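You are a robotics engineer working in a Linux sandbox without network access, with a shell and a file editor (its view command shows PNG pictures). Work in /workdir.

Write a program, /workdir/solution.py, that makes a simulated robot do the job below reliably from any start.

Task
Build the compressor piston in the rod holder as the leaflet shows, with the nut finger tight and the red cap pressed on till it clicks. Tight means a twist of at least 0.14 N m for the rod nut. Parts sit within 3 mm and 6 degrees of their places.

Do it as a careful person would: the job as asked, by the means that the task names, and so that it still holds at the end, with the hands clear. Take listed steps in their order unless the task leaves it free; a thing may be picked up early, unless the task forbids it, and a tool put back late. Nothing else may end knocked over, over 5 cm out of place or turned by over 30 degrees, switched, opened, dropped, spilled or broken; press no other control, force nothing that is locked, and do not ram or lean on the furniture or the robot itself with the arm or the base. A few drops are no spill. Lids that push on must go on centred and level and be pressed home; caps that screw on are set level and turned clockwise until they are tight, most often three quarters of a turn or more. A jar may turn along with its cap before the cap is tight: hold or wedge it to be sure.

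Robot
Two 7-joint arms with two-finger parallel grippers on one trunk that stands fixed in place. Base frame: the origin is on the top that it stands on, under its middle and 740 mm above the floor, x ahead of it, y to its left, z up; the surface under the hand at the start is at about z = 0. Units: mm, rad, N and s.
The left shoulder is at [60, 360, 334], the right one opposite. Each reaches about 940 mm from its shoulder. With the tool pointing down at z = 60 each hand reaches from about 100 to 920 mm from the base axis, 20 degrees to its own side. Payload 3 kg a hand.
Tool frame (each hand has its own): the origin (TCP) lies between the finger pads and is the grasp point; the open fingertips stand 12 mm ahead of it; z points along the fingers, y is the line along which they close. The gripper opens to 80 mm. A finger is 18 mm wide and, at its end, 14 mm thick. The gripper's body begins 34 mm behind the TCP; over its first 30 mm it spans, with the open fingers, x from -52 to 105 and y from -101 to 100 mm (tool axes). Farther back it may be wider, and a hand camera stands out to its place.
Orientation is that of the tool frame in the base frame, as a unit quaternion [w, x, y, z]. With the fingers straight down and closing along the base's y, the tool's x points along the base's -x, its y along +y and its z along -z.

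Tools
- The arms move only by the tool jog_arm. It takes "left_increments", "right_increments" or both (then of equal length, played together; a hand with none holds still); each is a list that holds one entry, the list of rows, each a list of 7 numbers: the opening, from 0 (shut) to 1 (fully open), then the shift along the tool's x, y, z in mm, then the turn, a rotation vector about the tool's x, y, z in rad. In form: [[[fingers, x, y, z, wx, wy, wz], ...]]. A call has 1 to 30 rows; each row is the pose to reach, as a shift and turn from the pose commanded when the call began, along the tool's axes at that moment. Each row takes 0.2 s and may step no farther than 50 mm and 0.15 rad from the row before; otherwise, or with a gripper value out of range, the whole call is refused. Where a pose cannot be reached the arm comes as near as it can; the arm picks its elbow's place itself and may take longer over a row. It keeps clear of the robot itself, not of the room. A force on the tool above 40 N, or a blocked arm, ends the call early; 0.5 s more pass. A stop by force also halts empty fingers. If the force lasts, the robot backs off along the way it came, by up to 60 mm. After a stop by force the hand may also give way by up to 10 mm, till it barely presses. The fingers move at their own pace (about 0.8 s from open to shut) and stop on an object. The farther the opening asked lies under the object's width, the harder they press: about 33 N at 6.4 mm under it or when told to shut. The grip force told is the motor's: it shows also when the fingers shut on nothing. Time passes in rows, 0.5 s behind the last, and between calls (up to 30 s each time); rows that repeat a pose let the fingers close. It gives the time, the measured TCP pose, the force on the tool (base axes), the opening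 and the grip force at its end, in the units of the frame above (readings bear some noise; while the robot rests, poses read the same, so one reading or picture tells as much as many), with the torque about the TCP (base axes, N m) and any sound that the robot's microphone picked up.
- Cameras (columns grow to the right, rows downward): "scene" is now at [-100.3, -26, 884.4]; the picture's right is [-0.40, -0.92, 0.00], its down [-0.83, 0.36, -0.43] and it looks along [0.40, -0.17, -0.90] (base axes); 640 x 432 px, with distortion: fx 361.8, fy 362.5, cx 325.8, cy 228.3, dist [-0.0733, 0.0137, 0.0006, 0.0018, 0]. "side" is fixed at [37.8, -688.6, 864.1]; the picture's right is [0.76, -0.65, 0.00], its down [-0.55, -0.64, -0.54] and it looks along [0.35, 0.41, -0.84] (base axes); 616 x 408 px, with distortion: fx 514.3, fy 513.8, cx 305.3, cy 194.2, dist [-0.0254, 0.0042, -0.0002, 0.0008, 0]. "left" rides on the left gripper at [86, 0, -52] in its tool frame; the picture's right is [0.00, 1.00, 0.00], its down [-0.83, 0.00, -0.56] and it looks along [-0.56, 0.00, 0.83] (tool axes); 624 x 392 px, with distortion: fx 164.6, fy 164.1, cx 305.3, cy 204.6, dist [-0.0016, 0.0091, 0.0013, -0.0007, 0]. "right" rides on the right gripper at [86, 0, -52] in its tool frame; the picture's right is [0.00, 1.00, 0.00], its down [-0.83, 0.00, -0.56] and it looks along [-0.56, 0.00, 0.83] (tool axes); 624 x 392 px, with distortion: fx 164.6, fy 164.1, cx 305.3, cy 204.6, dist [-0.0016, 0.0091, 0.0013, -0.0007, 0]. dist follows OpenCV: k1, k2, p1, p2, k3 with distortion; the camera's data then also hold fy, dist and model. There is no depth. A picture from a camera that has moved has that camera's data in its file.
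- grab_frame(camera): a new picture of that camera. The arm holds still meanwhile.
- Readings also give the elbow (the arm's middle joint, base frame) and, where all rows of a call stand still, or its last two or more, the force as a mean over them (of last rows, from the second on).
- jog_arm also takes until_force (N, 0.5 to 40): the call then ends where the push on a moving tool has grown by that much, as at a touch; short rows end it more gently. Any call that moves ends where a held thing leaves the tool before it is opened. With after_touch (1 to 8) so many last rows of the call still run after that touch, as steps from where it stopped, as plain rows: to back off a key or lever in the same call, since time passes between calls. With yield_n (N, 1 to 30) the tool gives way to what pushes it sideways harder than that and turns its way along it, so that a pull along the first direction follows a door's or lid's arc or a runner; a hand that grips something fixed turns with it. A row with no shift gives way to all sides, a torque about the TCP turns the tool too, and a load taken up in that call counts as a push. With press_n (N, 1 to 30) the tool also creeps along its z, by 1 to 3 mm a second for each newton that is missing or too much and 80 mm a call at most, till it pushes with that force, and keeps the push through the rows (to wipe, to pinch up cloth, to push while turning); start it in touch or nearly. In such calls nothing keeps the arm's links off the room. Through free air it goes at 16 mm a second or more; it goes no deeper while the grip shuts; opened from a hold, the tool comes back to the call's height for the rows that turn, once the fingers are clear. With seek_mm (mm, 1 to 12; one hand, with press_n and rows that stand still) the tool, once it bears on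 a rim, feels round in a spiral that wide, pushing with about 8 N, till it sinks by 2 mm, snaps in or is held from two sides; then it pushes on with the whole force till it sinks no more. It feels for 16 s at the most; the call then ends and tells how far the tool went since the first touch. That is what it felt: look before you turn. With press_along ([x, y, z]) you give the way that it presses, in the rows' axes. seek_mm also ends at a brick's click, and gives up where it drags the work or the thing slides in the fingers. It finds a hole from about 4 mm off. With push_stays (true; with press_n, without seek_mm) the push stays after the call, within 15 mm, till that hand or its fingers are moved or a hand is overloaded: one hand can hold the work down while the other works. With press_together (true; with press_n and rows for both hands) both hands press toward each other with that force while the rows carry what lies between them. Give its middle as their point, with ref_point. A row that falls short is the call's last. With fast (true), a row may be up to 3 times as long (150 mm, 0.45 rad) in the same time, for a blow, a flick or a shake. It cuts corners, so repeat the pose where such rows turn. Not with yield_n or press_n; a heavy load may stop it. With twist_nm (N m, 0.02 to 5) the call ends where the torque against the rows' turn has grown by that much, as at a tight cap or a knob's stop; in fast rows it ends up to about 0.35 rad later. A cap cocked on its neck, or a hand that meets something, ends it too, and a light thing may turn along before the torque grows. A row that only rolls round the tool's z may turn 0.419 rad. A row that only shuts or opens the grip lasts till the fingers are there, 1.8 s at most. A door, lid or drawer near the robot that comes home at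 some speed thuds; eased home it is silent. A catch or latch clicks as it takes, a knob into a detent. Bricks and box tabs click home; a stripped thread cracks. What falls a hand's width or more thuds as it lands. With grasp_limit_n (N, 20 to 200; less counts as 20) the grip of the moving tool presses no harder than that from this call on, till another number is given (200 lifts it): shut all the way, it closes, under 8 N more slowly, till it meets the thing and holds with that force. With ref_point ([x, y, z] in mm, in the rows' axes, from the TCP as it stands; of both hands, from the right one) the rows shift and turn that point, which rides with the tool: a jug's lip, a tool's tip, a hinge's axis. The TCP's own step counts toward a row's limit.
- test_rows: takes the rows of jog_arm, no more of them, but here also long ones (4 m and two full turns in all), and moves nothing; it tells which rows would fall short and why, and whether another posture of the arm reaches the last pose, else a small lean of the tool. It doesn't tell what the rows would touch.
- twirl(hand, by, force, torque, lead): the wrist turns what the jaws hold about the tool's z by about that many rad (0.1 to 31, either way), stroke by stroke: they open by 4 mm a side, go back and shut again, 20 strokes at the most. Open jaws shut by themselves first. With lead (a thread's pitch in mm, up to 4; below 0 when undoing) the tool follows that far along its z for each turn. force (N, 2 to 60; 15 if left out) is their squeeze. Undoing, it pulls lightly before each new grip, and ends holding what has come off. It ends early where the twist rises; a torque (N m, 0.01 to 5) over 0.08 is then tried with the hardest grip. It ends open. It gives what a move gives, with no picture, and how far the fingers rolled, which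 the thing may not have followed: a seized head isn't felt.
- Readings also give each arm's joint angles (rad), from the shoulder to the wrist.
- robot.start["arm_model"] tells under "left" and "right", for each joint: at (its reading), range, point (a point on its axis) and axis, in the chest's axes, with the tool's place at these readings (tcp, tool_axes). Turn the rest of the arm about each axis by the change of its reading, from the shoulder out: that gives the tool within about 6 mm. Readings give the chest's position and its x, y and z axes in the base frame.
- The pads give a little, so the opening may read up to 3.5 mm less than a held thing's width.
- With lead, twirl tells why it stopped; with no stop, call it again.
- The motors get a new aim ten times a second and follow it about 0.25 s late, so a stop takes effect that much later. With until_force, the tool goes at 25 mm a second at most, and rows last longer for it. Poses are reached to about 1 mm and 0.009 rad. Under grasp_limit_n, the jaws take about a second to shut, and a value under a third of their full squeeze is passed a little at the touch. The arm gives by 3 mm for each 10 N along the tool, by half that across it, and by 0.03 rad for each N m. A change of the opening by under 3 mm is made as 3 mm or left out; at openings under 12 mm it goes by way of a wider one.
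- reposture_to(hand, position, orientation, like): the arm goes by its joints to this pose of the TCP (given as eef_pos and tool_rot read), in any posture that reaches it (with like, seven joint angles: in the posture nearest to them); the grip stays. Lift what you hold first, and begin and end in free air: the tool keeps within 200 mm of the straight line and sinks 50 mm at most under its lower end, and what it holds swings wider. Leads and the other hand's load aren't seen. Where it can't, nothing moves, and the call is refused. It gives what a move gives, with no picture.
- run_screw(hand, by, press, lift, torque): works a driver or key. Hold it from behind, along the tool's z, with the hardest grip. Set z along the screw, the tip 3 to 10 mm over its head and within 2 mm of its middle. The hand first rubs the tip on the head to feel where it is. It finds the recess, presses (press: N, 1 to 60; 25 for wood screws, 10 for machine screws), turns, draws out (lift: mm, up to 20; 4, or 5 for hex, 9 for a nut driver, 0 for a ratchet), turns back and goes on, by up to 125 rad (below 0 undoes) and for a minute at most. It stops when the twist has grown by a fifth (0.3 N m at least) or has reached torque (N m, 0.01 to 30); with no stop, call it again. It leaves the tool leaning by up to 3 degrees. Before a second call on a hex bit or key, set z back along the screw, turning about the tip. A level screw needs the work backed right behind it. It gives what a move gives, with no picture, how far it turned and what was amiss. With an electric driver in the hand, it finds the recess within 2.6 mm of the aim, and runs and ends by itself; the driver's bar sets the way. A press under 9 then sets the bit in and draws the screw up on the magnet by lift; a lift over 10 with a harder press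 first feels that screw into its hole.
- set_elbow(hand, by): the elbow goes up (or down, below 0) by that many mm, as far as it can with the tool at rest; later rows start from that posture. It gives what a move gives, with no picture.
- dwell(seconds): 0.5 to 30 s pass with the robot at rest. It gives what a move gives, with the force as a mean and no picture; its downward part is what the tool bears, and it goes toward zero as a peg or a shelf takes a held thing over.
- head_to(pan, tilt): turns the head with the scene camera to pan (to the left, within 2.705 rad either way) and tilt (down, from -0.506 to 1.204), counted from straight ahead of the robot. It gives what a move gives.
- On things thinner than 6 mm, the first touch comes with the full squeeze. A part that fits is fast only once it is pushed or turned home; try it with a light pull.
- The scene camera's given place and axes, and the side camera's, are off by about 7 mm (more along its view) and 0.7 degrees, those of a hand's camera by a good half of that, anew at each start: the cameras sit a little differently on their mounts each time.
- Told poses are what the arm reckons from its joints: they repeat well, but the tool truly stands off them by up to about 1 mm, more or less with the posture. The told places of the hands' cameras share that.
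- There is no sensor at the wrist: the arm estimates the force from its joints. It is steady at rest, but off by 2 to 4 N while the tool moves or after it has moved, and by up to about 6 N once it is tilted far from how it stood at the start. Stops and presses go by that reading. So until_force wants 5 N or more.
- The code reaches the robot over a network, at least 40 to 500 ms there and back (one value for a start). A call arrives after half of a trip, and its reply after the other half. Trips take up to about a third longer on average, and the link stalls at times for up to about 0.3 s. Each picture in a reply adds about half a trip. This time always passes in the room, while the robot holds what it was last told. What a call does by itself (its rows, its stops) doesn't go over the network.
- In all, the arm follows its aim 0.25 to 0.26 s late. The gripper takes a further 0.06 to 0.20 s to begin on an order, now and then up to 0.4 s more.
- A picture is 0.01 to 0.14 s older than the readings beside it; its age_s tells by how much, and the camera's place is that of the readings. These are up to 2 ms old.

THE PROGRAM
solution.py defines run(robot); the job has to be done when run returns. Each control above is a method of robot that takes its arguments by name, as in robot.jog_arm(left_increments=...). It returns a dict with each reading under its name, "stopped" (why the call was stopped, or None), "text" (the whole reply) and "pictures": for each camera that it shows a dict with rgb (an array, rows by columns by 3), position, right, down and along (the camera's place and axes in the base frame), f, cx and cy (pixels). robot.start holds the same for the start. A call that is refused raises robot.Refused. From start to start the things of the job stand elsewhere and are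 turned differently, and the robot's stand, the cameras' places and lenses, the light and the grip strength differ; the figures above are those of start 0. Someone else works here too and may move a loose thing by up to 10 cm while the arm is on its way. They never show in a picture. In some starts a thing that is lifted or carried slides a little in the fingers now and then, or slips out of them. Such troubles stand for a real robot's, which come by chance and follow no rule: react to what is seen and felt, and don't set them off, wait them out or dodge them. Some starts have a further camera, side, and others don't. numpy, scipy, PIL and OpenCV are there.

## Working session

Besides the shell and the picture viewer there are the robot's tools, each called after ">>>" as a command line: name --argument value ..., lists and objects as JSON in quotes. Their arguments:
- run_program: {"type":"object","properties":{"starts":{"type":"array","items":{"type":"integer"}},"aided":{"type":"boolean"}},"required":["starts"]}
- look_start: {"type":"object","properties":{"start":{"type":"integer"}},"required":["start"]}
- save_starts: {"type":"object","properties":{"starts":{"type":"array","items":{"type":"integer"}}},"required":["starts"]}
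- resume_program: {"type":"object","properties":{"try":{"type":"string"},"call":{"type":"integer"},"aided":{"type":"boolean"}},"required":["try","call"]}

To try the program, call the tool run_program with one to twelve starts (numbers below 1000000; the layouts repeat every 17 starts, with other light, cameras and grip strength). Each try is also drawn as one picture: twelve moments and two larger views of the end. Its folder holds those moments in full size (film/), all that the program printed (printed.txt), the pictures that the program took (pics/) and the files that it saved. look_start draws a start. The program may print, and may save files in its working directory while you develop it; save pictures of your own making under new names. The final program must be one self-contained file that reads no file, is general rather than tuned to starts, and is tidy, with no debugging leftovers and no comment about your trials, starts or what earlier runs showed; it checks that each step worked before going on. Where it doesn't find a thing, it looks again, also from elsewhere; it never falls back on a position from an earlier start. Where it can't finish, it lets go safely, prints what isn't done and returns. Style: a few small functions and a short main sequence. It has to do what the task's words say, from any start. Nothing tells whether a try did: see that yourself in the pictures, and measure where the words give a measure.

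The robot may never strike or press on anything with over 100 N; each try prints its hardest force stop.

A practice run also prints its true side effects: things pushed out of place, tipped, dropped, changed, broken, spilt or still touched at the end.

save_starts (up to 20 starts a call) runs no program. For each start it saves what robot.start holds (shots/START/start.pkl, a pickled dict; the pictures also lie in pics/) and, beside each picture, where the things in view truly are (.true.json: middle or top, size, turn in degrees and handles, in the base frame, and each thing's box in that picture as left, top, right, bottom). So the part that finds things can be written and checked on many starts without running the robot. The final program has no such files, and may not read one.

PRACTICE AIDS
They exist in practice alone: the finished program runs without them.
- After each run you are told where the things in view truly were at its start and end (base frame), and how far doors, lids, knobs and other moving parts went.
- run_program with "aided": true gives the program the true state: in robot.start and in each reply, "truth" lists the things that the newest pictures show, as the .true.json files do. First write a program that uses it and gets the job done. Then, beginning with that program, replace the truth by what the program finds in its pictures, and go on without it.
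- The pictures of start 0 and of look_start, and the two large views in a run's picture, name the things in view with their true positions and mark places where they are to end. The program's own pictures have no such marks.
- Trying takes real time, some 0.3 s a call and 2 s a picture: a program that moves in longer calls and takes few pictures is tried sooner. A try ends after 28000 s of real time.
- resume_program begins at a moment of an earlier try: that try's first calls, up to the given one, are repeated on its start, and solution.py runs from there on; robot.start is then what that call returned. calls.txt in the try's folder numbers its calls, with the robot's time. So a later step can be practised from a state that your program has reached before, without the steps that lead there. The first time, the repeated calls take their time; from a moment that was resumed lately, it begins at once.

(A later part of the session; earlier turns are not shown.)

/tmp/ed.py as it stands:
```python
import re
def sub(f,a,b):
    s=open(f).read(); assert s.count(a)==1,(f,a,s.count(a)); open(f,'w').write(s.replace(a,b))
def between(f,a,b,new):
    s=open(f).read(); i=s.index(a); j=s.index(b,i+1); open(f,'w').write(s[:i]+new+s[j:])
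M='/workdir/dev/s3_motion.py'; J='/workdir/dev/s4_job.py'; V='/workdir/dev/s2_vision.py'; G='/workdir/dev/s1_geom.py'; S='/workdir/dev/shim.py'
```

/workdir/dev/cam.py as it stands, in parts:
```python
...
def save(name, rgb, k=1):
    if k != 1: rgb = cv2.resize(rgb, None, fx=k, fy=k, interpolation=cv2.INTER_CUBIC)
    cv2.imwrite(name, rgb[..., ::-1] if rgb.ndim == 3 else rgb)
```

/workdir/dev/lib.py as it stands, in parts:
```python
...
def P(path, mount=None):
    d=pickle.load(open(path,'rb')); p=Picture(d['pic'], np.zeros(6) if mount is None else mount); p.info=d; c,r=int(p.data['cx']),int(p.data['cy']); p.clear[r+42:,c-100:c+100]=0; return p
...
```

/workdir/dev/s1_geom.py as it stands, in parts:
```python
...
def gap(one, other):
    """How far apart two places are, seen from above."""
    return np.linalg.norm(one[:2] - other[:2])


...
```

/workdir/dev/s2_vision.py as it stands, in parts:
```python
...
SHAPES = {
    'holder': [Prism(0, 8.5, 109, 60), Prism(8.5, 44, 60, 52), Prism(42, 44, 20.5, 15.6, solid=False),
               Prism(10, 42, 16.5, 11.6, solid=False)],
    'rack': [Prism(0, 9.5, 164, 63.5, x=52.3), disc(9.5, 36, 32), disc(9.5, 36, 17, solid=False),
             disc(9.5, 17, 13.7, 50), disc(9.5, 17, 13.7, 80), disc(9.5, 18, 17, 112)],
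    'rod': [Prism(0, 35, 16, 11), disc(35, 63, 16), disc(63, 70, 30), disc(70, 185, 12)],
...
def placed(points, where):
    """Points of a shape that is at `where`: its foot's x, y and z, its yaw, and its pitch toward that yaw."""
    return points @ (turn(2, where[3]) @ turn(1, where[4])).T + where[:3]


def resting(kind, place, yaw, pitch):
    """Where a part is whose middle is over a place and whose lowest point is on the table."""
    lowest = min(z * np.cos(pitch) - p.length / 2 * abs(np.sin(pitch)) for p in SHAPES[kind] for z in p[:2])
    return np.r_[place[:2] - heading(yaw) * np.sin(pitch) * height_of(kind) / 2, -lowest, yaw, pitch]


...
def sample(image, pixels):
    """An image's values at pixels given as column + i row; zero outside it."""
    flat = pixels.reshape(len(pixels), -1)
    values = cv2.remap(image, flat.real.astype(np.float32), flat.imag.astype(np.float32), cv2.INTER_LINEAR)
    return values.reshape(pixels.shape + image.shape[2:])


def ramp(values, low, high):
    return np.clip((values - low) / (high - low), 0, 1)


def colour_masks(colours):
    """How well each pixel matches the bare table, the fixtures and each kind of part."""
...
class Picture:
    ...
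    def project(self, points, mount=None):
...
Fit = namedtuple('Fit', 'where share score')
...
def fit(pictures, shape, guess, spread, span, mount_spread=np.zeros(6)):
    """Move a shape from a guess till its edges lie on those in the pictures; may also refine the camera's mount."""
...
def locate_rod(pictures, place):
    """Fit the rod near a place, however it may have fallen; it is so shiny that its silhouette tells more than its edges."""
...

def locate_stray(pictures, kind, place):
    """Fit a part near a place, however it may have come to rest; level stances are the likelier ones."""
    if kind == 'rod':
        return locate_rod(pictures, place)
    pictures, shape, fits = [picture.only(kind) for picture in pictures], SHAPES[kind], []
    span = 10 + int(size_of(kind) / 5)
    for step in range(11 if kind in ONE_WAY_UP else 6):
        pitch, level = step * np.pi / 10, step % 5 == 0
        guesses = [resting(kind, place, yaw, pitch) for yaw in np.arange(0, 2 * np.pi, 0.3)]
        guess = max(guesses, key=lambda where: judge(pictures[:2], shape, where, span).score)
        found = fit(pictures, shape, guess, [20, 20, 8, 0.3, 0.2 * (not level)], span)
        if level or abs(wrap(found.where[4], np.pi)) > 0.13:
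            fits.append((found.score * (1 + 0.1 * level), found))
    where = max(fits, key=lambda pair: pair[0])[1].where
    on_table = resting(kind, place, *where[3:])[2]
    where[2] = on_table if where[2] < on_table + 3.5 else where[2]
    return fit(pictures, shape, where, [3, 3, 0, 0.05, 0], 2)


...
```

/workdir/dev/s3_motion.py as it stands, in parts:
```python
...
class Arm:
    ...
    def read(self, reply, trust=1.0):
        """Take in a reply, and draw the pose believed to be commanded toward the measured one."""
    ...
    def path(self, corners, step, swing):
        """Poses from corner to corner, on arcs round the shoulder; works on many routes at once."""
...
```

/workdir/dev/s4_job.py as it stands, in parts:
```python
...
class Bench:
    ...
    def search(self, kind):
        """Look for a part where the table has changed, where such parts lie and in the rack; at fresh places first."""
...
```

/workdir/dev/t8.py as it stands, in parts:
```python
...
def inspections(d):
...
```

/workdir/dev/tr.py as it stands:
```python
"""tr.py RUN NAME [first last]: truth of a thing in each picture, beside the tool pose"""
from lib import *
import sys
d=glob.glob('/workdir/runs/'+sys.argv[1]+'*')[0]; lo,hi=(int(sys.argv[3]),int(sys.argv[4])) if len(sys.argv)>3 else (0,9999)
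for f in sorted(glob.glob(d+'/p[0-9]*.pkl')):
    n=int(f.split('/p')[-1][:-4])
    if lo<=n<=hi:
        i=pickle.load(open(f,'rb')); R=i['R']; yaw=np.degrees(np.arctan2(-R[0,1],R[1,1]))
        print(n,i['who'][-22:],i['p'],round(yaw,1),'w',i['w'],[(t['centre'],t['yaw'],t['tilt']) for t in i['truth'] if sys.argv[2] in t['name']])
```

```bash
cd /workdir; dev/lg 046_start200 "DROP at .403" | head -40; echo; dev/lg 046_start203 "STEP nut" | head -30; grep -n "fell short" -B3 runs/046_start203/log.txt | head -20 | cut -c1-260
```

```text
TROUBLE TEST DROP at [403. 282. 255.]
  search dowel pin [[458.0, 364.0], [400.0, 246.0], [242.0, 514.0], [374.0, 278.0], [456.91, 395.15], [456.38, 394.5], [458.46, 364.58]] 6
  inspect dowel pin [458.0, 364.0] [450.09, 367.43, 0.59, 6.09, 0.47] 0.33 1.77
  inspect dowel pin [400.0, 246.0] [392.92, 259.53, 2.9, 5.32, 1.57] 0.39 6.08
  inspect dowel pin [242.0, 514.0] [240.53, 513.46, 6.77, 1.94, 1.57] 0.33 2.12
  inspect dowel pin [374.0, 278.0] [391.46, 273.33, 2.58, 3.04, 1.3] 0.16 -9.84
  spot dowel pin [455.9, 395.37, 10.0, -1.5, 0.0] 0.53 1.03
  grasp left Hold(leans=(0, -0.25), point=(-3.5, 0, 9), height=16.5, opening=20, width=4.9) [-0.79, 0.0, 0.0]
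  spot dowel pin [455.74, 395.13, 10.0, -1.5, 0.0] 0.46 0.29
  width 5.0
  goal [-0.02, 0.09, 0.0, 0.01, 0.0] 0.57
  lower [0.0, 0.0, 0.0, 0.0, 0.0] [0.56, -0.03, 0.4] F
  pat 0.9 F
STEP dowel pin 17 145
  search dowel pin [[456.0, 394.0], [458.0, 364.0], [400.0, 250.0], [476.0, 466.0], [455.74, 395.13], [457.84, 365.2]] 4
  inspect dowel pin [476.0, 466.0] [481.24, 472.22, 2.47, 3.1, 1.23] 0.34 2.68
  inspect dowel pin [458.0, 364.0] [459.92, 360.45, 0.1, 1.81, 0.3] 0.26 -2.71
  inspect dowel pin [400.0, 250.0] [392.62, 259.89, 2.9, 5.31, 1.57] 0.37 4.62
  spot dowel pin [458.69, 364.76, 10.0, -1.5, 0.0] 0.51 0.96
  grasp left Hold(leans=(0, -0.25), point=(-3.5, 0, 9), height=16.5, opening=20, width=4.9) [1.57, 0.0, 0.0]
  spot dowel pin [458.74, 364.71, 10.0, -1.5, 0.0] 0.45 0.07
  width 0.0
TROUBLE it is not between the fingers
  search dowel pin [[456.0, 394.0], [458.0, 364.0], [472.0, 464.0], [400.0, 250.0], [456.65, 394.64], [458.74, 364.71]] 6
  inspect dowel pin [472.0, 464.0] [477.09, 476.74, 2.67, 4.88, 1.36] 0.34 2.66
  inspect dowel pin [400.0, 250.0] [392.9, 259.88, 2.9, 5.3, 1.57] 0.35 3.74
  inspect dowel pin [456.0, 394.0] [450.57, 393.07, 0.25, 0.42, 0.35] 0.31 0.5
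  spot dowel pin [456.13, 395.11, 10.0, -1.5, 0.0] 0.51 0.71
  grasp left Hold(leans=(0, -0.25), point=(-3.5, 0, 9), height=16.5, opening=20, width=4.9) [1.31, 0.0, 0.0]
  spot dowel pin [455.98, 394.76, 10.0, -1.5, 0.0] 0.42 0.38
  width 0.0
TROUBLE it is not between the fingers
  search dowel pin [[456.0, 396.0], [458.0, 364.0], [400.0, 248.0], [242.0, 514.0], [455.98, 394.76], [458.02, 364.83]] 8
  inspect dowel pin [242.0, 514.0] [233.48, 532.69, 2.74, 5.19, 1.41] 0.28 -1.07
  inspect dowel pin [400.0, 248.0] [393.48, 250.58, 1.36, 5.34, 0.74] 0.21 -6.4
  inspect dowel pin [458.0, 364.0] [458.35, 359.94, 0.11, 1.42, 0.3] 0.26 -2.49
  spot dowel pin [458.66, 364.8, 10.0, -1.5, 0.0] 0.5 0.65
  grasp left Hold(leans=(0, -0.25), point=(-3.5, 0, 9), height=16.5, opening=20, width=4.9) [1.57, 0.0, 0.0]
  spot dowel pin [458.81, 364.66, 10.0, -1.5, 0.0] 0.46 0.2
  width 0.0

STEP nut 0 171
  spot nut [303.98, 164.86, 0.0, -0.32, 0.0] 0.48 2.32
  grasp left Hold(leans=(0.45, 0.65, 0.85), point=(-6, 0, 11), height=4.5, opening=36, width=19.7) [-2.88, 0.85, 0.85]
  spot nut [304.39, 164.43, 0.0, 0.74, 0.0] 0.41 0.59
  width 18.2
TROUBLE TEST DROP at [300. 163. 161.]
TROUBLE the arm stopped: it fell short
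TROUBLE the arm stopped: it fell short
TROUBLE the arm stopped: it fell short
TROUBLE the arm stopped: it fell short
TROUBLE the arm stopped: it fell short
TROUBLE the arm stopped: it fell short
TROUBLE the arm stopped: it fell short
TROUBLE the arm stopped: it fell short
TROUBLE the arm stopped: it fell short
TROUBLE the arm stopped: it fell short
TROUBLE the arm stopped: it fell short
TROUBLE the arm stopped: it fell short
TROUBLE the arm stopped: it fell short
TROUBLE the arm stopped: it fell short
1022-911 jog_arm l build_in/build_in/recover/let_go/grip t 1472.5 p [300.3, 162.8, 161.1] w 36.1 F [2.4, 0.4, -2.4] q [0.86, -0.35, 0.1, 3.03, -1.47, 0.75, -0.63]   
1023-912 jog_arm l build_in/build_in/recover/let_go/leave/rise/go t 1473.6 p [300.2, 162.7, 164.9] w 36.1 F [3.2, -0.3, -2.1] q [1.15, -0.37, -0.19, 3.03, -1.5, 0.86, -0.63]  left hand out of reach, approached as far as the arm can: row 1 (row 1: joint 4 at it
1024-913 jog_arm l build_in/build_in/deliver/_dropping_pick/pick/claim/search/overview/view/approach/leave/rise/go t 1474.9 p [300.8, 161.9, 167.1] w 0.0 F [1.9, 1.1, -2.1] q [1.24, -0.39, -0.29, 3.03, -1.51, 0.89, -0.65]  left hand out of reach, approached as
1025:TROUBLE the arm stopped: it fell short
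1026-914 jog_arm l build_in/build_in/recover/let_go/grip t 1475.8 p [300.8, 161.9, 167.0] w 36.1 F [1.9, 1.1, -2.1] q [1.24, -0.39, -0.29, 3.03, -1.51, 0.89, -0.65]   
1027-915 jog_arm l build_in/build_in/recover/let_go/leave/rise/go t 1476.7 p [300.7, 161.6, 171.0] w 36.1 F [2.1, 0.0, -3.1] q [1.39, -0.43, -0.44, 3.03, -1.51, 0.96, -0.67]  left hand out of reach, approached as far as the arm can: row 1 (row 1: the arm would
1028-916 jog_arm l build_in/build_in/deliver/_dropping_pick/pick/claim/search/overview/view/approach/leave/rise/go t 1477.9 p [300.8, 161.9, 171.8] w 0.0 F [1.9, -1.5, -3.3] q [1.39, -0.43, -0.43, 3.03, -1.51, 0.96, -0.68]  left hand out of reach, approached a
1029:TROUBLE the arm stopped: it fell short
1030-917 jog_arm l build_in/build_in/recover/let_go/grip t 1478.9 p [300.8, 161.9, 171.7] w 36.1 F [1.1, -1.2, -3.0] q [1.41, -0.44, -0.46, 3.03, -1.51, 0.97, -0.68]   
1031-918 jog_arm l build_in/build_in/recover/let_go/leave/rise/go t 1479.7 p [300.8, 161.9, 171.7] w 36.1 F [1.0, -1.3, -2.9] q [1.41, -0.44, -0.46, 3.03, -1.51, 0.97, -0.68]  left hand out of reach, approached as far as the arm can: row 1 (row 1: the arm woul
1032-919 jog_arm l build_in/build_in/deliver/_dropping_pick/pick/claim/search/overview/view/approach/leave/rise/go t 1480.9 p [300.8, 161.9, 171.6] w 0.0 F [1.0, -1.2, -3.0] q [1.41, -0.44, -0.46, 3.03, -1.51, 0.97, -0.68]  left hand out of reach, approached a
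1033:TROUBLE the arm stopped: it fell short
1034-920 jog_arm l build_in/build_in/recover/let_go/grip t 1481.9 p [300.8, 161.9, 171.6] w 36.1 F [1.0, -1.3, -2.9] q [1.41, -0.44, -0.46, 3.03, -1.51, 0.97, -0.68]   
1035-921 jog_arm l build_in/build_in/recover/let_go/leave/rise/go t 1482.7 p [300.8, 161.9, 171.6] w 36.1 F [1.0, -1.3, -3.0] q [1.41, -0.44, -0.46, 3.03, -1.51, 0.97, -0.68]  left hand out of reach, approached as far as the arm can: row 1 (row 1: the arm woul
1036-922 jog_arm l build_in/build_in/deliver/_dropping_pick/pick/claim/search/overview/view/approach/leave/rise/go t 1483.9 p [300.8, 161.9, 171.5] w 0.0 F [1.0, -1.3, -3.0] q [1.41, -0.43, -0.46, 3.03, -1.51, 0.97, -0.68]  left hand out of reach, approached a
1037:TROUBLE the arm stopped: it fell short
1038-923 jog_arm l build_in/build_in/recover/let_go/grip t 1484.9 p [300.7, 161.9, 171.5] w 36.1 F [1.0, -1.3, -3.0] q [1.41, -0.43, -0.46, 3.03, -1.51, 0.97, -0.68]   
1039-924 jog_arm l build_in/build_in/recover/let_go/leave/rise/go t 1485.9 p [300.7, 161.9, 171.5] w 36.1 F [1.0, -1.3, -3.0] q [1.41, -0.43, -0.46, 3.03, -1.51, 0.97, -0.68]  left hand out of reach, approached as far as the arm can: row 1 (row 1: the arm woul
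1040-925 jog_arm l build_in/build_in/deliver/_dropping_pick/pick/claim/search/overview/view/approach/leave/rise/go t 1487.2 p [300.7, 161.9, 171.4] w 0.0 F [1.0, -1.3, -3.0] q [1.41, -0.43, -0.46, 3.03, -1.51, 0.97, -0.68]  left hand out of reach, approached a
1041:TROUBLE the arm stopped: it fell short
```

```bash
cd /workdir; dev/lg 046_start204 "DROP at .459" | head -90; echo; dev/lg 046_start201 "DROP at .482" | head -50
```

```text
TROUBLE TEST DROP at [459. -79. 295.]
  search dowel pin [[530.0, 0.0], [528.0, -30.0], [550.0, 16.0], [632.0, -104.0], [529.85, 0.53], [531.15, -29.44]] 12
  inspect dowel pin [530.0, 0.0] [525.2, -0.07, 0.02, 0.25, 0.28] 0.38 5.46
  inspect dowel pin [528.0, -30.0] [530.1, -34.2, 0.08, 1.34, 0.3] 0.36 4.3
  inspect dowel pin [550.0, 16.0] [559.98, 6.67, 2.59, 3.27, 1.31] 0.31 0.57
  inspect dowel pin [632.0, -104.0] [622.3, -104.0, 2.51, 0.0, 1.26] 0.0 -19.8
  spot dowel pin [529.87, 1.38, 10.0, -1.53, 0.0] 0.5 0.85
  grasp right Hold(leans=(0, -0.25), point=(-3.5, 0, 9), height=16.5, opening=20, width=4.9) [2.09, 0.0, 0.0]
TROUBLE the hand met something on its way down
  search dowel pin [[528.0, -28.0], [528.0, -2.0], [394.0, -216.0], [360.0, -140.0], [529.87, 1.38], [531.23, -28.59]] 7
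  inspect dowel pin [394.0, -216.0] [387.76, -236.57, 2.46, 1.42, 1.22] 0.17 -8.63
  inspect dowel pin [360.0, -140.0] [355.85, -143.03, 0.15, 0.88, 0.32] 0.24 -4.28
  inspect dowel pin [528.0, -28.0] [531.69, -28.56, -0.8, 6.03, 0.0] 0.29 -0.82
  spot dowel pin [531.13, -28.74, 10.0, -1.53, 0.0] 0.46 0.19
  grasp right Hold(leans=(0, -0.25), point=(-3.5, 0, 9), height=16.5, opening=20, width=4.9) [1.31, 0.0, 0.0]
  spot dowel pin [531.17, -28.91, 10.0, -1.53, 0.0] 0.4 0.17
  width 0.0
TROUBLE it is not between the fingers
  search dowel pin [[552.0, 16.0], [528.0, -2.0], [528.0, -28.0], [550.0, 74.0], [529.9, 1.06], [531.17, -28.91]] 9
  inspect dowel pin [550.0, 74.0] [538.75, 78.77, 2.66, 0.06, 1.35] 0.29 -0.35
  inspect dowel pin [552.0, 16.0] [559.69, 5.51, 2.52, 3.23, 1.26] 0.3 0.23
  inspect dowel pin [528.0, -2.0] [532.64, -6.03, 0.41, 1.95, 0.41] 0.39 6.36
  spot dowel pin [530.05, 0.5, 10.0, -1.53, 0.0] 0.52 0.59
  grasp right Hold(leans=(0, -0.25), point=(-3.5, 0, 9), height=16.5, opening=20, width=4.9) [3.67, 0.0, 0.0]
  spot dowel pin [529.9, 0.15, 10.0, -1.53, 0.0] 0.4 0.38
  width 0.0
TROUBLE it is not between the fingers
  search dowel pin [[530.0, 0.0], [530.0, -30.0], [634.0, -104.0], [368.0, -124.0], [529.9, 0.15], [531.22, -29.82]] 11
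  inspect dowel pin [368.0, -124.0] [381.11, -124.01, 6.23, 3.71, 1.29] 0.15 -9.86
  inspect dowel pin [634.0, -104.0] [624.3, -104.0, 2.51, 0.0, 1.26] 0.0 -19.8
  inspect dowel pin [530.0, -30.0] [531.48, -28.39, -0.8, 3.31, 0.0] 0.31 0.6
  spot dowel pin [531.18, -28.77, 10.0, -1.53, 0.0] 0.49 1.06
  grasp right Hold(leans=(0, -0.25), point=(-3.5, 0, 9), height=16.5, opening=20, width=4.9) [7.85, 0.0, 0.0]
  spot dowel pin [531.2, -28.84, 10.0, -1.53, 0.0] 0.47 0.07
  width 0.0
TROUBLE it is not between the fingers
  search dowel pin [[528.0, -28.0], [528.0, -2.0], [394.0, -216.0], [554.0, 72.0], [529.9, 1.13], [531.2, -28.84]] 6
  inspect dowel pin [394.0, -216.0] [389.77, -216.25, 7.45, 4.59, 1.8] 0.22 -5.4
  inspect dowel pin [554.0, 72.0] [539.19, 78.73, 2.59, 0.08, 1.31] 0.28 -1.43
  inspect dowel pin [528.0, -2.0] [530.16, 1.29, -0.8, 4.19, 0.0] 0.31 0.86
  spot dowel pin [530.01, 0.39, 10.0, -1.53, 0.0] 0.53 0.75
  grasp right Hold(leans=(0, -0.25), point=(-3.5, 0, 9), height=16.5, opening=20, width=4.9) [9.95, 0.0, 0.0]
  spot dowel pin [530.02, 0.14, 10.0, -1.53, 0.0] 0.41 0.25
  width 0.0
TROUBLE it is not between the fingers
  search dowel pin [[528.0, -2.0], [528.0, -28.0], [552.0, 18.0], [550.0, 72.0], [530.02, 0.14], [531.31, -29.83]] 10
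  inspect dowel pin [552.0, 18.0] [563.55, 29.39, 9.37, 5.0, 0.96] 0.3 -0.3
  inspect dowel pin [550.0, 72.0] [554.35, 83.25, 7.61, 4.78, 1.57] 0.32 1.42
  inspect dowel pin [528.0, -28.0] [526.15, -34.52, 0.41, 0.82, 0.41] 0.44 9.67
TROUBLE neither hand could take it where it lay
  search dowel pin [[528.0, 0.0], [528.0, -30.0], [636.0, -104.0], [636.0, -22.0], [530.02, 0.14], [531.31, -29.83]] 12
  inspect dowel pin [636.0, -22.0] [626.73, -24.87, 2.51, 0.3, 1.26] 0.0 -20.1
  inspect dowel pin [636.0, -104.0] [626.3, -104.0, 2.51, 0.0, 1.26] 0.0 -19.8
  inspect dowel pin [528.0, -30.0] [527.11, -33.17, 0.2, 0.81, 0.34] 0.37 5.15
  spot dowel pin [531.27, -28.69, 10.0, -1.53, 0.0] 0.49 1.14
  grasp right Hold(leans=(0, -0.25), point=(-3.5, 0, 9), height=16.5, opening=20, width=4.9) [14.14, 0.0, 0.0]
  spot dowel pin [531.12, -28.82, 10.0, -1.53, 0.0] 0.48 0.2
  width 0.0
TROUBLE it is not between the fingers
  search dowel pin [[528.0, -28.0], [528.0, -2.0], [394.0, -216.0], [396.0, -148.0], [529.82, 1.16], [531.12, -28.82]] 7
  inspect dowel pin [396.0, -148.0] [412.92, -143.71, 2.36, 3.22, 1.17] 0.18 -7.86
  inspect dowel pin [394.0, -216.0] [387.14, -236.87, 2.58, 1.43, 1.3] 0.21 -5.92
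  inspect dowel pin [528.0, -2.0] [530.36, 1.22, -0.8, 1.49, 0.0] 0.37 4.56
  spot dowel pin [529.96, 0.42, 10.0, -1.53, 0.0] 0.51 0.74
  grasp right Hold(leans=(0, -0.25), point=(-3.5, 0, 9), height=16.5, opening=20, width=4.9) [16.23, 0.0, 0.0]
  spot dowel pin [529.71, 0.37, 10.0, -1.53, 0.0] 0.42 0.26
  width 0.0
TROUBLE it is not between the fingers
  search dowel pin [[552.0, 16.0], [528.0, -2.0], [528.0, -28.0], [348.0, 154.0], [529.71, 0.37], [531.01, -29.61]] 8
  inspect dowel pin [348.0, 154.0] [353.23, 160.3, 2.5, 0.19, 1.25] 0.03 -19.01
  inspect dowel pin [552.0, 16.0] [560.13, 4.68, 2.62, 3.25, 1.33] 0.32 1.51
  inspect dowel pin [528.0, -28.0] [525.75, -34.78, 0.48, 0.8, 0.43] 0.43 8.8
TROUBLE neither hand could take it where it lay
  search dowel pin [[274.0, 196.0], [530.0, 0.0], [530.0, -30.0], [392.0, -236.0], [529.71, 0.37], [531.01, -29.61]] 13
  inspect dowel pin [392.0, -236.0] [388.73, -232.89, 1.17, 3.71, 0.67] 0.2 -7.16
  inspect dowel pin [274.0, 196.0] [278.36, 208.71, 0.84, 2.17, 0.55] 0.15 -10.59
  inspect dowel pin [530.0, -30.0] [530.95, -33.94, 0.03, 1.46, 0.28] 0.35 3.72
  spot dowel pin [531.21, -28.75, 10.0, -1.53, 0.0] 0.5 0.89
  grasp right Hold(leans=(0, -0.25), point=(-3.5, 0, 9), height=16.5, opening=20, width=4.9) [20.42, 0.0, 0.0]
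  spot dowel pin [531.43, -28.72, 10.0, -1.53, 0.0] 0.51 0.22
  width 0.0
TROUBLE it is not between the fingers
  search dowel pin [[270.0, 200.0], [528.0, -28.0], [528.0, -2.0], [394.0, -218.0], [530.12, 1.25], [531.43, -28.72]] 7
  inspect dowel pin [394.0, -218.0] [387.86, -236.96, 2.54, 1.44, 1.28] 0.2 -6.51
  inspect dowel pin [270.0, 200.0] [266.75, 223.88, 2.75, 4.84, 1.42] 0.33 1.88
  inspect dowel pin [528.0, -2.0] [530.27, 1.22, -0.8, 3.9, 0.0] 0.33 2.23
  spot dowel pin [530.01, 0.32, 10.0, -1.53, 0.0] 0.51 0.94
  grasp right Hold(leans=(0, -0.25), point=(-3.5, 0, 9), height=16.5, opening=20, width=4.9) [22.51, 0.0, 0.0]
  spot dowel pin [530.11, 0.24, 10.0, -1.53, 0.0] 0.42 0.12
  width 0.0

TROUBLE TEST DROP at [482.  24. 255.]
  search dowel pin [[484.0, -6.0], [484.0, 24.0], [510.0, 102.0], [360.0, -224.0], [483.81, 25.92], [481.8, -4.02]] 6
  inspect dowel pin [484.0, -6.0] [476.66, -4.97, 0.27, 0.37, 0.36] 0.31 0.92
  inspect dowel pin [484.0, 24.0] [486.04, 22.95, -0.08, 1.86, 0.24] 0.2 -6.8
  inspect dowel pin [510.0, 102.0] [518.8, 98.61, 2.5, 2.95, 1.25] 0.28 -1.52
  inspect dowel pin [360.0, -224.0] [365.4, -222.23, 0.1, 3.71, 0.3] 0.23 -4.87
  spot dowel pin [484.38, 26.1, 10.0, -1.64, 0.0] 0.52 0.6
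  grasp right Hold(leans=(0, -0.25), point=(-3.5, 0, 9), height=16.5, opening=20, width=4.9) [-0.52, 0.0, 0.0]
  spot dowel pin [484.03, 25.77, 10.0, -1.63, 0.0] 0.37 0.48
  width 0.0
TROUBLE it is not between the fingers
  search dowel pin [[508.0, 100.0], [484.0, -6.0], [484.0, 24.0], [678.0, -36.0], [484.03, 25.77], [482.17, -4.17]] 6
  inspect dowel pin [678.0, -36.0] [668.3, -36.0, 2.51, 0.0, 1.26] 0.0 -19.8
  inspect dowel pin [508.0, 100.0] [519.13, 98.64, 2.5, 2.96, 1.25] 0.29 -0.84
  inspect dowel pin [484.0, -6.0] [477.74, -3.25, -0.01, 0.0, 0.27] 0.27 -2.4
  spot dowel pin [482.61, -3.45, 10.0, -1.64, 0.0] 0.49 0.85
  grasp right Hold(leans=(0, -0.25), point=(-3.5, 0, 9), height=16.5, opening=20, width=4.9) [1.57, 0.0, 0.0]
  spot dowel pin [482.6, -3.99, 10.0, -1.64, 0.0] 0.45 0.54
  width 0.0
TROUBLE it is not between the fingers
  search dowel pin [[484.0, -6.0], [486.0, 26.0], [514.0, 102.0], [556.0, -690.0], [484.55, 25.95], [482.6, -3.99]] 9
  inspect dowel pin [556.0, -690.0] [546.3, -690.0, 2.51, 0.0, 1.26] 0.0 -19.8
  inspect dowel pin [514.0, 102.0] [519.02, 101.41, 2.62, 3.12, 1.33] 0.26 -2.49
  inspect dowel pin [486.0, 26.0] [484.97, 21.97, 0.02, 1.78, 0.27] 0.24 -3.86
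  spot dowel pin [484.35, 26.26, 10.0, -1.63, 0.0] 0.43 0.37
  grasp right Hold(leans=(0, -0.25), point=(-3.5, 0, 9), height=16.5, opening=20, width=4.9) [2.09, 0.0, 0.0]
  spot dowel pin [484.48, 25.48, 10.0, -1.64, 0.0] 0.41 0.8
  width 0.0
TROUBLE it is not between the fingers
  search dowel pin [[484.0, -6.0], [484.0, 24.0], [512.0, 102.0], [326.0, -166.0], [484.48, 25.48], [482.49, -4.46]] 5
  inspect dowel pin [326.0, -166.0] [333.03, -173.13, 1.21, 4.22, 0.68] 0.09 -14.52
  inspect dowel pin [512.0, 102.0] [518.92, 98.76, 2.49, 2.95, 1.24] 0.29 -0.75
  inspect dowel pin [484.0, -6.0] [481.49, -9.04, 0.18, 1.42, 0.33] 0.3 -0.33
  spot dowel pin [482.26, -3.75, 10.0, -1.64, 0.0] 0.4 0.74
  grasp right Hold(leans=(0, -0.25), point=(-3.5, 0, 9), height=16.5, opening=20, width=4.9) [1.31, 0.0, 0.0]
  spot dowel pin [482.27, -4.3, 10.0, -1.63, 0.0] 0.41 0.55
  width 0.0
TROUBLE it is not between the fingers
  search dowel pin [[508.0, 100.0], [484.0, -6.0], [484.0, 24.0], [678.0, -36.0], [484.18, 25.64], [482.27, -4.3]] 6
  inspect dowel pin [678.0, -36.0] [668.3, -36.0, 2.51, 0.0, 1.26] 0.0 -19.8
  inspect dowel pin [508.0, 100.0] [520.08, 99.92, 6.05, 2.97, 1.24] 0.37 4.88
  inspect dowel pin [484.0, 24.0] [486.27, 21.7, -0.03, 1.84, 0.26] 0.22 -5.18
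  spot dowel pin [484.93, 25.78, 10.0, -1.64, 0.0] 0.47 0.76
  grasp right Hold(leans=(0, -0.25), point=(-3.5, 0, 9), height=16.5, opening=20, width=4.9) [3.67, 0.0, 0.0]
  spot dowel pin [484.82, 25.61, 10.0, -1.64, 0.0] 0.34 0.2
  width 0.0
TROUBLE it is not between the fingers
  search dowel pin [[484.0, -6.0], [486.0, 26.0], [514.0, 102.0], [458.0, 48.0], [484.82, 25.61], [482.71, -4.32]] 11
  inspect dowel pin [458.0, 48.0] [455.73, 45.66, 9.25, 3.86, 0.0] 0.61 21.82
  spot dowel pin [456.01, 45.1, 9.25, 3.86, 0.0] 0.63 0.63
```

```bash
cd /workdir; cat dev/shw.py dev/t8.py; grep -n -B14 "inspect dowel pin .400.0, 246.0" runs/046_start200/log.txt | grep PIC | cut -c1-40;  dev/py dev/tr.py 046_start204 "dowel pin" 600 760 | cut -c1-200 | awk 'NR%3==0' | head -30
```

```text
"""shw.py RUN:n RUN:n ...: pictures side by side (upright)"""
from lib import *
import sys
from PIL import Image
ims=[]
for a in sys.argv[1:]:
    r,n=a.split(':'); d=glob.glob('/workdir/runs/'+r+'*')[0]
    ims.append(pickle.load(open(d+'/p%03d.pkl'%int(n),'rb'))['pic']['rgb'][::-1,::-1])
rows=[np.hstack(ims[k:k+2]+[np.zeros_like(ims[0])]*(2-len(ims[k:k+2]))) for k in range(0,len(ims),2)]
Image.fromarray(np.vstack(rows)).save('/workdir/v/shw.png')
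"""inspections in the logs, anew"""
from lib import *
import sys, os
NAME={'washer':'rod washer','nut':'rod nut','cap':'thread cap','rod':'piston rod'}
def inspections(d):
    L=open(d+'/log.txt').read(); ms=[np.array(eval(x))/[1,1,1,1e3,1e3,1e3] for x in re.findall(r'^mount (\[.*\])',L,re.M)]
    near=re.search(r'^\d+ jog_arm (.) survey/overview/view',L,re.M).group(1); ns=[]; side=near
    for l in L.split('\n'):
        m=re.match(r'\d+ jog_arm (.) ',l)
        if m: side=m.group(1)
        m=re.match(r'(\d+) PIC .*inspect',l)
        if m: ns.append((int(m.group(1)),side))
        m=re.match(r'  inspect ([a-z ]+) (\[.*?\]) (\[.*?\]) ([\d.-]+)',l)
        if m:
            yield m.group(1),np.array(eval(m.group(2))),np.array(eval(m.group(3))),float(m.group(4)),[P(d+'/p%03d.pkl'%n,ms[s!=near].copy()) for n,s in ns if s==ns[-1][1]],[n for n,s in ns]
            ns=[]
if __name__=='__main__':
    want=sys.argv[1]
    for d in [x for a in sys.argv[2:] for x in sorted(glob.glob('runs/'+a+'*'))]:
        seen=[]
        for kind,place,where,share,pics,ns in inspections(d):
            if want not in (kind,'all') or any(gap(place,s)<6 and k==kind for k,s in seen): continue
            seen.append((kind,place))
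            if share<float(os.environ.get("MIN",0)): continue
            T=[t for p in pics for t in p.info['truth'] or [] if t['name']==NAME.get(kind,kind)]
            f=locate_stray(pics,kind,place); mid=placed(np.array([0,0,height_of(kind)/2]),f.where)
            t=min(T,key=lambda t:np.linalg.norm(mid-t['centre'])) if T else None
            print(d[5:],kind,ns[:1],place,'was %.2f'%share,'now %.2f'%f.share,f.where,'err',mid-t['centre'] if t else None, t and t['tilt'],flush=True)
782-662 PIC build_in/build_in/deliver/_d
785-666 PIC build_in/build_in/deliver/_d
789-670 PIC build_in/build_in/deliver/_d
792-674 PIC build_in/build_in/deliver/_d
795-678 PIC build_in/build_in/deliver/_d
1314-1193 PIC build_in/build_in/deliver/
1317-1197 PIC build_in/build_in/deliver/
1321-1201 PIC build_in/build_in/deliver/
1324-1205 PIC build_in/build_in/deliver/
1327-1209 PIC build_in/build_in/deliver/
615 arch/inspect/view/look [375.7 -64.3  72.6] 134.7 w 0.0 [([514.0, -15.0, 21.0], -88.0, 0), ([360.0, -164.0, 156.0], 107.0, 0)]
627 arch/inspect/view/look [546.4  -6.5  71.8] 134.8 w 0.0 [([514.0, -15.0, 21.0], -88.0, 0), ([360.0, -164.0, 156.0], 107.0, 0)]
638 ng_pick/pick/spot/look [530.4 -31.9  35.8] 74.7 w 20.1 [([360.0, -164.0, 156.0], 107.0, 0)]
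651 rch/overview/view/look [ 362.6 -322.7  351.3] 0.1 w 0.0 [([360.0, -164.0, 156.0], 107.0, 0)]
671 arch/inspect/view/look [529.9 112.   71.5] -165.0 w 0.0 [([514.0, -15.0, 21.0], -88.0, 0), ([360.0, -164.0, 156.0], 107.0, 0)]
683 arch/inspect/view/look [538.7  47.8  72.3] -165.2 w 0.0 [([514.0, -15.0, 21.0], -88.0, 0), ([360.0, -164.0, 156.0], 107.0, 0)]
695 arch/inspect/view/look [512.2  47.4  72.4] 179.8 w 0.0 [([514.0, -15.0, 21.0], -88.0, 0), ([360.0, -164.0, 156.0], 107.0, 0)]
717 rch/overview/view/look [442.9 -41.8 350.2] 0.3 w 0.0 [([360.0, -164.0, 156.0], 107.0, 0)]
726 arch/inspect/view/look [365.9 -54.2  72. ] 30.1 w 0.0 [([360.0, -164.0, 156.0], 107.0, 0)]
738 arch/inspect/view/look [603.    6.6  72.1] 134.8 w 0.0 [([514.0, -15.0, 21.0], -88.0, 0), ([360.0, -164.0, 156.0], 107.0, 0)]
750 arch/inspect/view/look [467.9  79.8  71.4] 135.0 w 0.0 [([514.0, -15.0, 21.0], -88.0, 0), ([360.0, -164.0, 156.0], 107.0, 0)]
```

```bash
cd /workdir; cat > dev/crop.py <<'EOF'
"""crop.py RUN:n:x,y,z ...: enlarged crops round a point"""
from lib import *
import sys
from PIL import Image
ims=[]
for a in sys.argv[1:]:
    r,n,p=a.split(':'); d=glob.glob('/workdir/runs/'+r+'*')[0]
    pic=P(d+'/p%03d.pkl'%int(n),np.zeros(6)); c=pic.project(np.array([eval(p)],float))[0]
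    im=Image.fromarray(pic.data['rgb']).crop((int(c.real)-50,int(c.imag)-50,int(c.real)+50,int(c.imag)+50)).resize((400,400),Image.BICUBIC)
    ims.append(np.array(im))
ims+=[np.zeros_like(ims[0])]*(-len(ims)%3)
Image.fromarray(np.vstack([np.hstack(ims[k:k+3]) for k in range(0,len(ims),3)])).save('/workdir/v/crop.png')
EOF
grep -B12 "inspect dowel pin .510.0, 102.0" runs/046_start201/log.txt | grep PIC | cut -c1-10 | tail -3; grep -B12 "inspect dowel pin .458.0, 48.0" runs/046_start201/log.txt | grep PIC | cut -c1-10 | tail -3;  grep -B12 "inspect dowel pin .530.0, 0.0" runs/046_start204/log.txt | grep PIC | cut -c1-10 | head -3; dev/py dev/crop.py 046_start200:670:398,250,3 046_start200:674:398,250,3 046_start200:678:398,250,3 046_start204:615:514,-15,21 046_start204:627:514,-15,21 046_start204:671:514,-15,21
```

```text
652 PIC bu
656 PIC bu
660 PIC bu
946 PIC bu
950 PIC bu
954 PIC bu
533 PIC bu
537 PIC bu
1345 PIC b
```

View /workdir/v/crop.png

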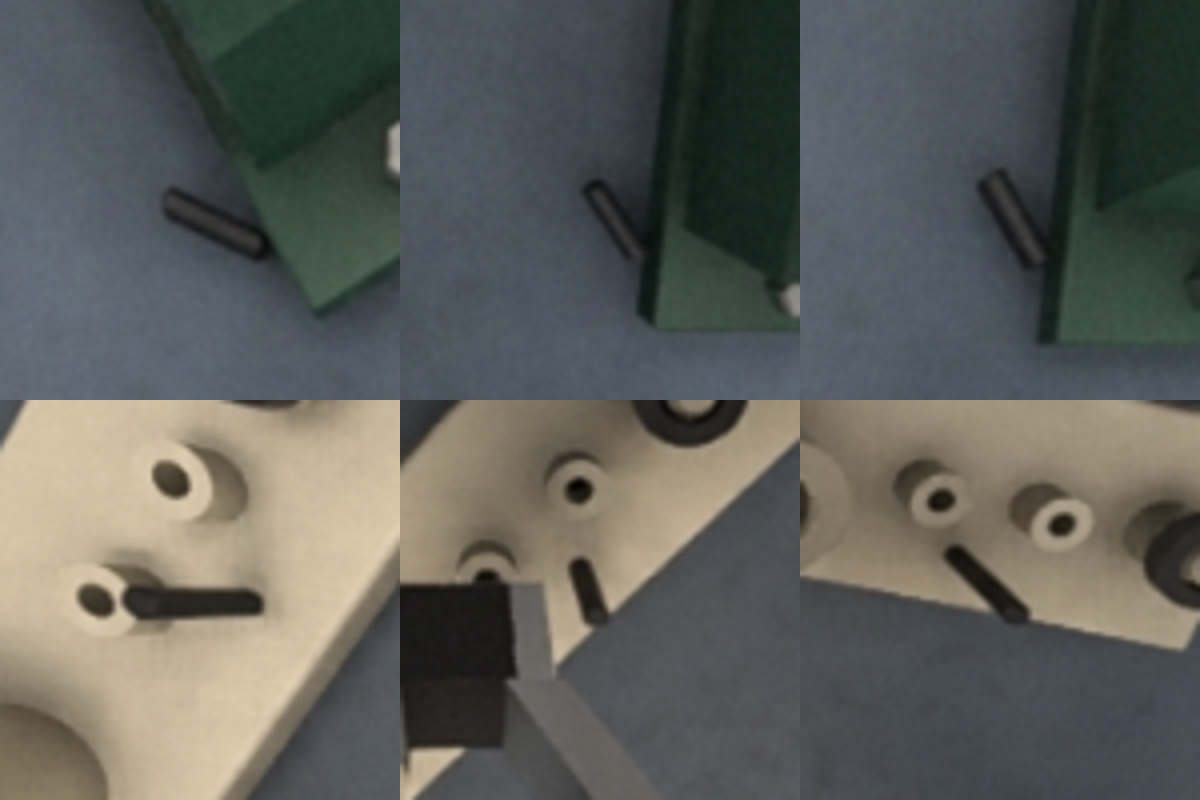

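```bash
cd /workdir; cat > /tmp/e1.py <<'EOF'
exec(open('/tmp/ed.py').read())
sub(V,'''def locate_stray(pictures, kind, place):''','''def locate_pin(pictures, place):
    """Find a pin as a short dark streak in a wide area round a place: standing or lying, on the table or on a fixture."""
    brush = cv2.getStructuringElement(cv2.MORPH_ELLIPSE, (15, 15))
    streaks = [ramp(cv2.morphologyEx(p.colours[..., 0].copy(), cv2.MORPH_BLACKHAT, brush), 0.08, 0.3)
               * (1 - colour_masks(p.colours)['holder']) for p in pictures]
    shifts, best = np.c_[np.mgrid[-60:61:1.5, -60:61:1.5].reshape(2, -1).T, np.zeros((81 * 81, 3))], (-np.inf, None)
    for z, (yaw, pitch) in product((0, 5, 9.5), [(0, 0)] + [(yaw, np.pi / 2) for yaw in np.arange(12) * np.pi / 12]):
        where, scores = resting('dowel pin', place, yaw, pitch) + [0, 0, z, 0, 0], []
        for picture, streak in zip(pictures, streaks):
            ends = picture.project(shifts[:, None, :3] + placed(np.array([(0, 0, 0.8), (0, 0, 20.4)]), where))
            middle, along = ends.mean(1, keepdims=True), np.diff(ends)
            out = 6 * np.exp(1j * np.angle(along)) * picture.data['f'] / np.linalg.norm(where[:3] + shifts[:, :3] - picture.origin, axis=1)[:, None]
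            inside = sample(streak, middle + along * [-0.35, 0, 0.2, 0.4] + 0 * out)
            outside = sample(streak, middle + along * [-0.6, 0.6, -0.3, -0.3, 0.3, 0.3] + out * [-1, 1, 1j, -1j, 1j, -1j])
            scores.append(inside.mean(1) - np.sort(outside)[:, -3:].mean(1))
        score = np.mean(scores, 0)
        if score.max() > best[0]:
            best = score.max(), where + shifts[score.argmax()]
    found = fit(pictures, SHAPES['dowel pin'], best[1], [2, 2, 2, 0.2, 0], 2)
    return Fit(found.where, best[0], found.share)


def locate_stray(pictures, kind, place):''')
sub(V,'''        return locate_rod(pictures, place)
''','''        return locate_rod(pictures, place)
    if kind == 'dowel pin':
        return locate_pin(pictures, place)
''')
EOF
python /tmp/e1.py; cat dev/lib.py | head -30; cat > dev/t21.py <<'EOF'
"""pin inspections anew"""
from t8 import *
import time
for d in [x for a in sys.argv[1:] for x in sorted(glob.glob('runs/'+a+'*'))]:
    if not os.path.exists(d+'/log.txt') or not re.search(r'^mount',open(d+'/log.txt').read(),re.M): continue
    seen=[]
    for kind,place,where,share,pics,ns in inspections(d):
        if kind!='dowel pin' or any(gap(place,s)<8 for s in seen): continue
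        seen.append(place); t0=time.time()
        T=[t for p in pics for t in p.info['truth'] or [] if t['name']==kind and t['centre'][2]<100]
        f=locate_stray(pics,kind,place); mid=placed(np.array([0,0,10.6]),f.where)
        t=min(T,key=lambda t:np.linalg.norm(mid-t['centre'])) if T else None
        inwin=any(np.abs(np.array(t['centre'][:2])-place).max()<60 for t in T)
        e=mid-t['centre'] if t else np.full(3,99.)
        print(d[5:],ns[:1],place,'was %.2f'%share,'now %.2f %.2f'%f[1:],f.where.round(1),'OK' if np.linalg.norm(e)<3 else 'MISS' if inwin else '-',e.round(1) if inwin else '','%.1fs'%(time.time()-t0),flush=True)
EOF
(dev/py dev/t21.py 046 > /tmp/a0 2>&1 & dev/py dev/t21.py 02 03 040 041 > /tmp/a1 2>&1; wait); cat /tmp/a0 /tmp/a1 | cut -c1-170
```

```text
import pickle, glob, time
for _f in ('s1_geom','s2_vision','s3_motion'): exec(compile(open(f'/workdir/dev/{_f}.py').read(),_f,'exec'))
from cam import save
from lp import hcat, vcat
np.set_printoptions(precision=2,suppress=True,linewidth=200)
def P(path, mount=None):
    d=pickle.load(open(path,'rb')); p=Picture(d['pic'], np.zeros(6) if mount is None else mount); p.info=d; c,r=int(p.data['cx']),int(p.data['cy']); p.clear[r+42:,c-100:c+100]=0; return p
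def overlay(p, items, k=4, pad=12, box=None):
    """items: (shape, where)"""
    px=[p.project(placed(p.edges_of(sh,w),w)) for sh,w in items]; a=np.concatenate(px).ravel()
    x0,x1,y0,y1=box or (max(0,int(a.real.min())-pad),min(624,int(a.real.max())+pad),max(0,int(a.imag.min())-pad),min(392,int(a.imag.max())+pad))
    im=cv2.resize(p.data['rgb'][y0:y1,x0:x1],None,fx=k,fy=k,interpolation=cv2.INTER_CUBIC)
    for (sh,w),e in zip(items,px):
        st=p.match(placed(p.edges_of(sh,w),w),0)[3]
        for z,s in zip(e.mean(1),st):
            if abs(z)<2000: cv2.circle(im,(int(((z.real-x0+.5)*k-.5)*8),int(((z.imag-y0+.5)*k-.5)*8)),9,(0,255,0) if s>0.4 else (255,0,0),-1,cv2.LINE_AA,3)
    return im[::-1,::-1].copy()
import re
def runlog(d):
    L=open(d+'/log.txt').read(); m=np.array(eval(re.search(r'^mount (\[.*\])',L,re.M).group(1)))/[1,1,1,1e3,1e3,1e3] if '\nmount' in L else np.array(eval(re.search(r'^holder .* (\[.*\])',L,re.M).group(1)))
    return L,m
def tool_pose(p):
    R=p.info['R']; yaw=np.arctan2(-R[0,1],R[1,1]); return np.r_[p.info['p'],yaw,np.arctan2(-R[:2,2]@heading(yaw),-R[2,2])]
046_start200 [658] [458. 364.] was 0.33 now 0.72 0.52 [456.4 395.    9.2   0.1   0. ] OK [ 0.4  1.  -1.2] 0.4s
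046_start200 [670] [400. 246.] was 0.39 now 0.64 0.20 [407.7 240.5  -4.7   2.7   1.6] MISS [ 0.  -5.1 -7.7] 0.4s
046_start200 [682] [242. 514.] was 0.33 now 0.82 0.23 [238.3 554.1   0.4   0.    0. ] -  0.4s
046_start200 [694] [374. 278.] was 0.16 now 0.62 0.18 [397.  248.   13.6   1.8   1.6] MISS [-3.9  8.1 10.6] 0.4s
046_start200 [737] [476. 466.] was 0.34 now 0.58 0.31 [439.  476.1   6.1   0.1   1.6] -  0.4s
046_start200 [819] [456. 394.] was 0.31 now 0.60 0.20 [473.3 364.5  11.9   2.5   1.6] -  0.4s
046_start200 [962] [678. 292.] was 0.00 now 0.45 0.06 [676.3 236.7   3.7   0.6   1.6] -  0.3s
046_start200 [1023] [ 560. -254.] was 0.00 now 0.27 0.14 [ 607.5 -192.1    8.6    3.1    1.6] -  0.4s
046_start200 [1246] [362. 176.] was 0.20 now 0.73 0.22 [371.7 162.8  -0.9   0.3   1.6] -  0.4s
046_start200 [1360] [364. 280.] was 0.00 now 0.57 0.41 [404.5 242.2   1.9   2.2   1.6] OK [ 0.3  0.8 -1.1] 0.4s
046_start201 [628] [484.  -6.] was 0.31 now 0.92 0.61 [455.7  45.7   9.5  -0.1   0. ] OK [-0.3  0.7 -0.9] 0.4s
046_start201 [640] [484.  24.] was 0.20 now 0.82 0.57 [455.3  45.5   9.1  -0.    0. ] OK [-0.7  0.5 -1.3] 0.4s
046_start201 [652] [510. 102.] was 0.28 now 0.73 0.26 [503.1 108.4   9.   -0.1   1.6] MISS [ 57.7  62.7 -12. ] 0.4s
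046_start201 [667] [ 360. -224.] was 0.23 now 0.74 0.21 [ 384.8 -239.7    1.7    2.9    1.6] -  0.4s
046_start201 [702] [678. -36.] was 0.00 now 0.35 0.15 [721.5 -30.6  -0.9   1.6   1.6] -  0.4s
046_start201 [758] [ 556. -690.] was 0.00 now 0.30 0.03 [ 572.8 -658.4   12.8    2.5    1.6] -  0.4s
046_start201 [826] [ 326. -166.] was 0.09 now 0.57 0.17 [ 282.6 -229.2    6.7    1.     1.6] -  0.4s
046_start201 [946] [458.  48.] was 0.61 now 0.84 0.62 [455.7  45.6   9.1  -0.    0. ] OK [-0.3  0.6 -1.3] 0.4s
046_start203 [444] [500. 260.] was 0.47 now 0.84 0.53 [505.4 289.2  10.6  -0.    0. ] OK [ 0.4 -0.8  0.2] 0.4s
046_start203 [479] [546. 530.] was 0.13 now 0.24 0.12 [549.  514.9  10.5   0.    0. ] -  0.4s
046_start203 [491] [546. 272.] was 0.33 now 0.84 0.52 [505.2 289.5   9.5   0.    0. ] OK [ 0.2 -0.5 -0.9] 0.4s
046_start203 [506] [546. 312.] was 0.35 now 0.67 0.24 [506.6 250.5   6.1   1.9   1.6] MISS [  2.9  -0.5 -14.9] 0.4s
046_start203 [559] [628. 388.] was 0.00 now 0.24 0.09 [572.4 391.6  11.2   0.    0. ] -  0.4s
046_start203 [571] [628. 176.] was 0.01 now 0.37 0.20 [581.7 140.7   3.3   3.    1.6] -  0.4s
046_start203 [586] [678. 264.] was 0.00 now 0.46 0.15 [734.  253.4 -13.6   1.6   1.6] -  0.3s
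046_start204 [523] [530.   0.] was 0.38 now 0.98 0.59 [514.1 -14.7  10.1  -0.    0. ] OK [ 0.1  0.3 -0.3] 0.4s
046_start204 [541] [528. -30.] was 0.36 now 0.61 0.47 [531.1 -29.1  -3.2   0.    0. ] MISS [ 17.1 -14.1 -13.6] 0.4s
046_start204 [553] [550.  16.] was 0.31 now 0.99 0.61 [513.8 -14.8   9.2   0.    0. ] OK [-0.2  0.2 -1.2] 0.4s
046_start204 [565] [ 632. -104.] was 0.00 now 0.37 0.05 [580.5 -78.9   3.6   2.4   1.6] -  0.4s
046_start204 [593] [ 394. -216.] was 0.17 now 0.53 0.20 [ 339.1 -240.8    9.3    0.2    1.6] -  0.4s
046_start204 [611] [ 360. -140.] was 0.24 now 0.29 0.04 [ 404.8 -129.9    8.2    1.6    1.6] -  0.4s
046_start204 [655] [550.  74.] was 0.29 now 0.76 0.28 [563.   42.7   8.5   1.6   1.6] -  0.4s
046_start204 [726] [ 368. -124.] was 0.15 now 0.32 0.20 [ 390.6 -149.9    2.5    1.6    1.6] -  0.4s
046_start204 [932] [636. -22.] was 0.00 now 0.26 0.07 [643.4 -75.6   9.4   0.8   1.6] -  0.4s
046_start204 [987] [ 396. -148.] was 0.18 now 0.64 0.25 [ 392.2 -152.     7.     1.6    1.6] -  0.4s
046_start204 [1057] [348. 154.] was 0.03 now 0.60 0.18 [282.5 170.1   3.4   0.8   1.6] -  0.4s
046_start204 [1120] [ 392. -236.] was 0.20 now 0.64 0.34 [ 337.4 -237.9    6.4    0.     1.6] -  0.4s
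046_start204 [1133] [274. 196.] was 0.15 now 0.94 0.23 [273.9 213.9   4.8  -0.    0. ] -  0.4s
Traceback (most recent call last):
  File "/workdir/dev/t21.py", line 7, in <module>
    for kind,place,where,share,pics,ns in inspections(d):
                                          ~~~~~~~~~~~^^^
  File "/workdir/dev/t8.py", line 7, in inspections
    near=re.search(r'^\d+ jog_arm (.) survey/overview/view',L,re.M).group(1); ns=[]; side=near
         ^^^^^^^^^^^^^^^^^^^^^^^^^^^^^^^^^^^^^^^^^^^^^^^^^^^^^^^^^^^^^^^^
AttributeError: 'NoneType' object has no attribute 'group'
```

```bash
cd /workdir; cat > dev/t22.py <<'EOF'
from t8 import *
from PIL import Image
rows=[]
for d,want in (('runs/046_start200',670),('runs/046_start200',682),('runs/046_start204',541),('runs/046_start203',506)):
    for kind,place,where,share,pics,ns in inspections(d):
        if ns[0]!=want: continue
        brush = cv2.getStructuringElement(cv2.MORPH_ELLIPSE, (15, 15)); row=[]
        for p in pics:
            s=cv2.morphologyEx(p.colours[..., 0].copy(), cv2.MORPH_BLACKHAT, brush)
            c=p.project(np.array([[*place,5.]]))[0]; box=(int(c.real)-65,int(c.imag)-65,int(c.real)+65,int(c.imag)+65)
            row.append(np.array(Image.fromarray(p.data['rgb']).crop(box).resize((260,260))))
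            row.append(np.array(Image.fromarray(np.uint8(np.clip(s*(1 - colour_masks(p.colours)['holder'])*255,0,255))).convert('RGB').crop(box).resize((260,260))))
        row+=[0*row[0]]*(6-len(row)); rows.append(np.hstack(row))
Image.fromarray(np.vstack(rows)).save('v/t22.png')
EOF
dev/py dev/t22.py
```

```text
(no output)
```

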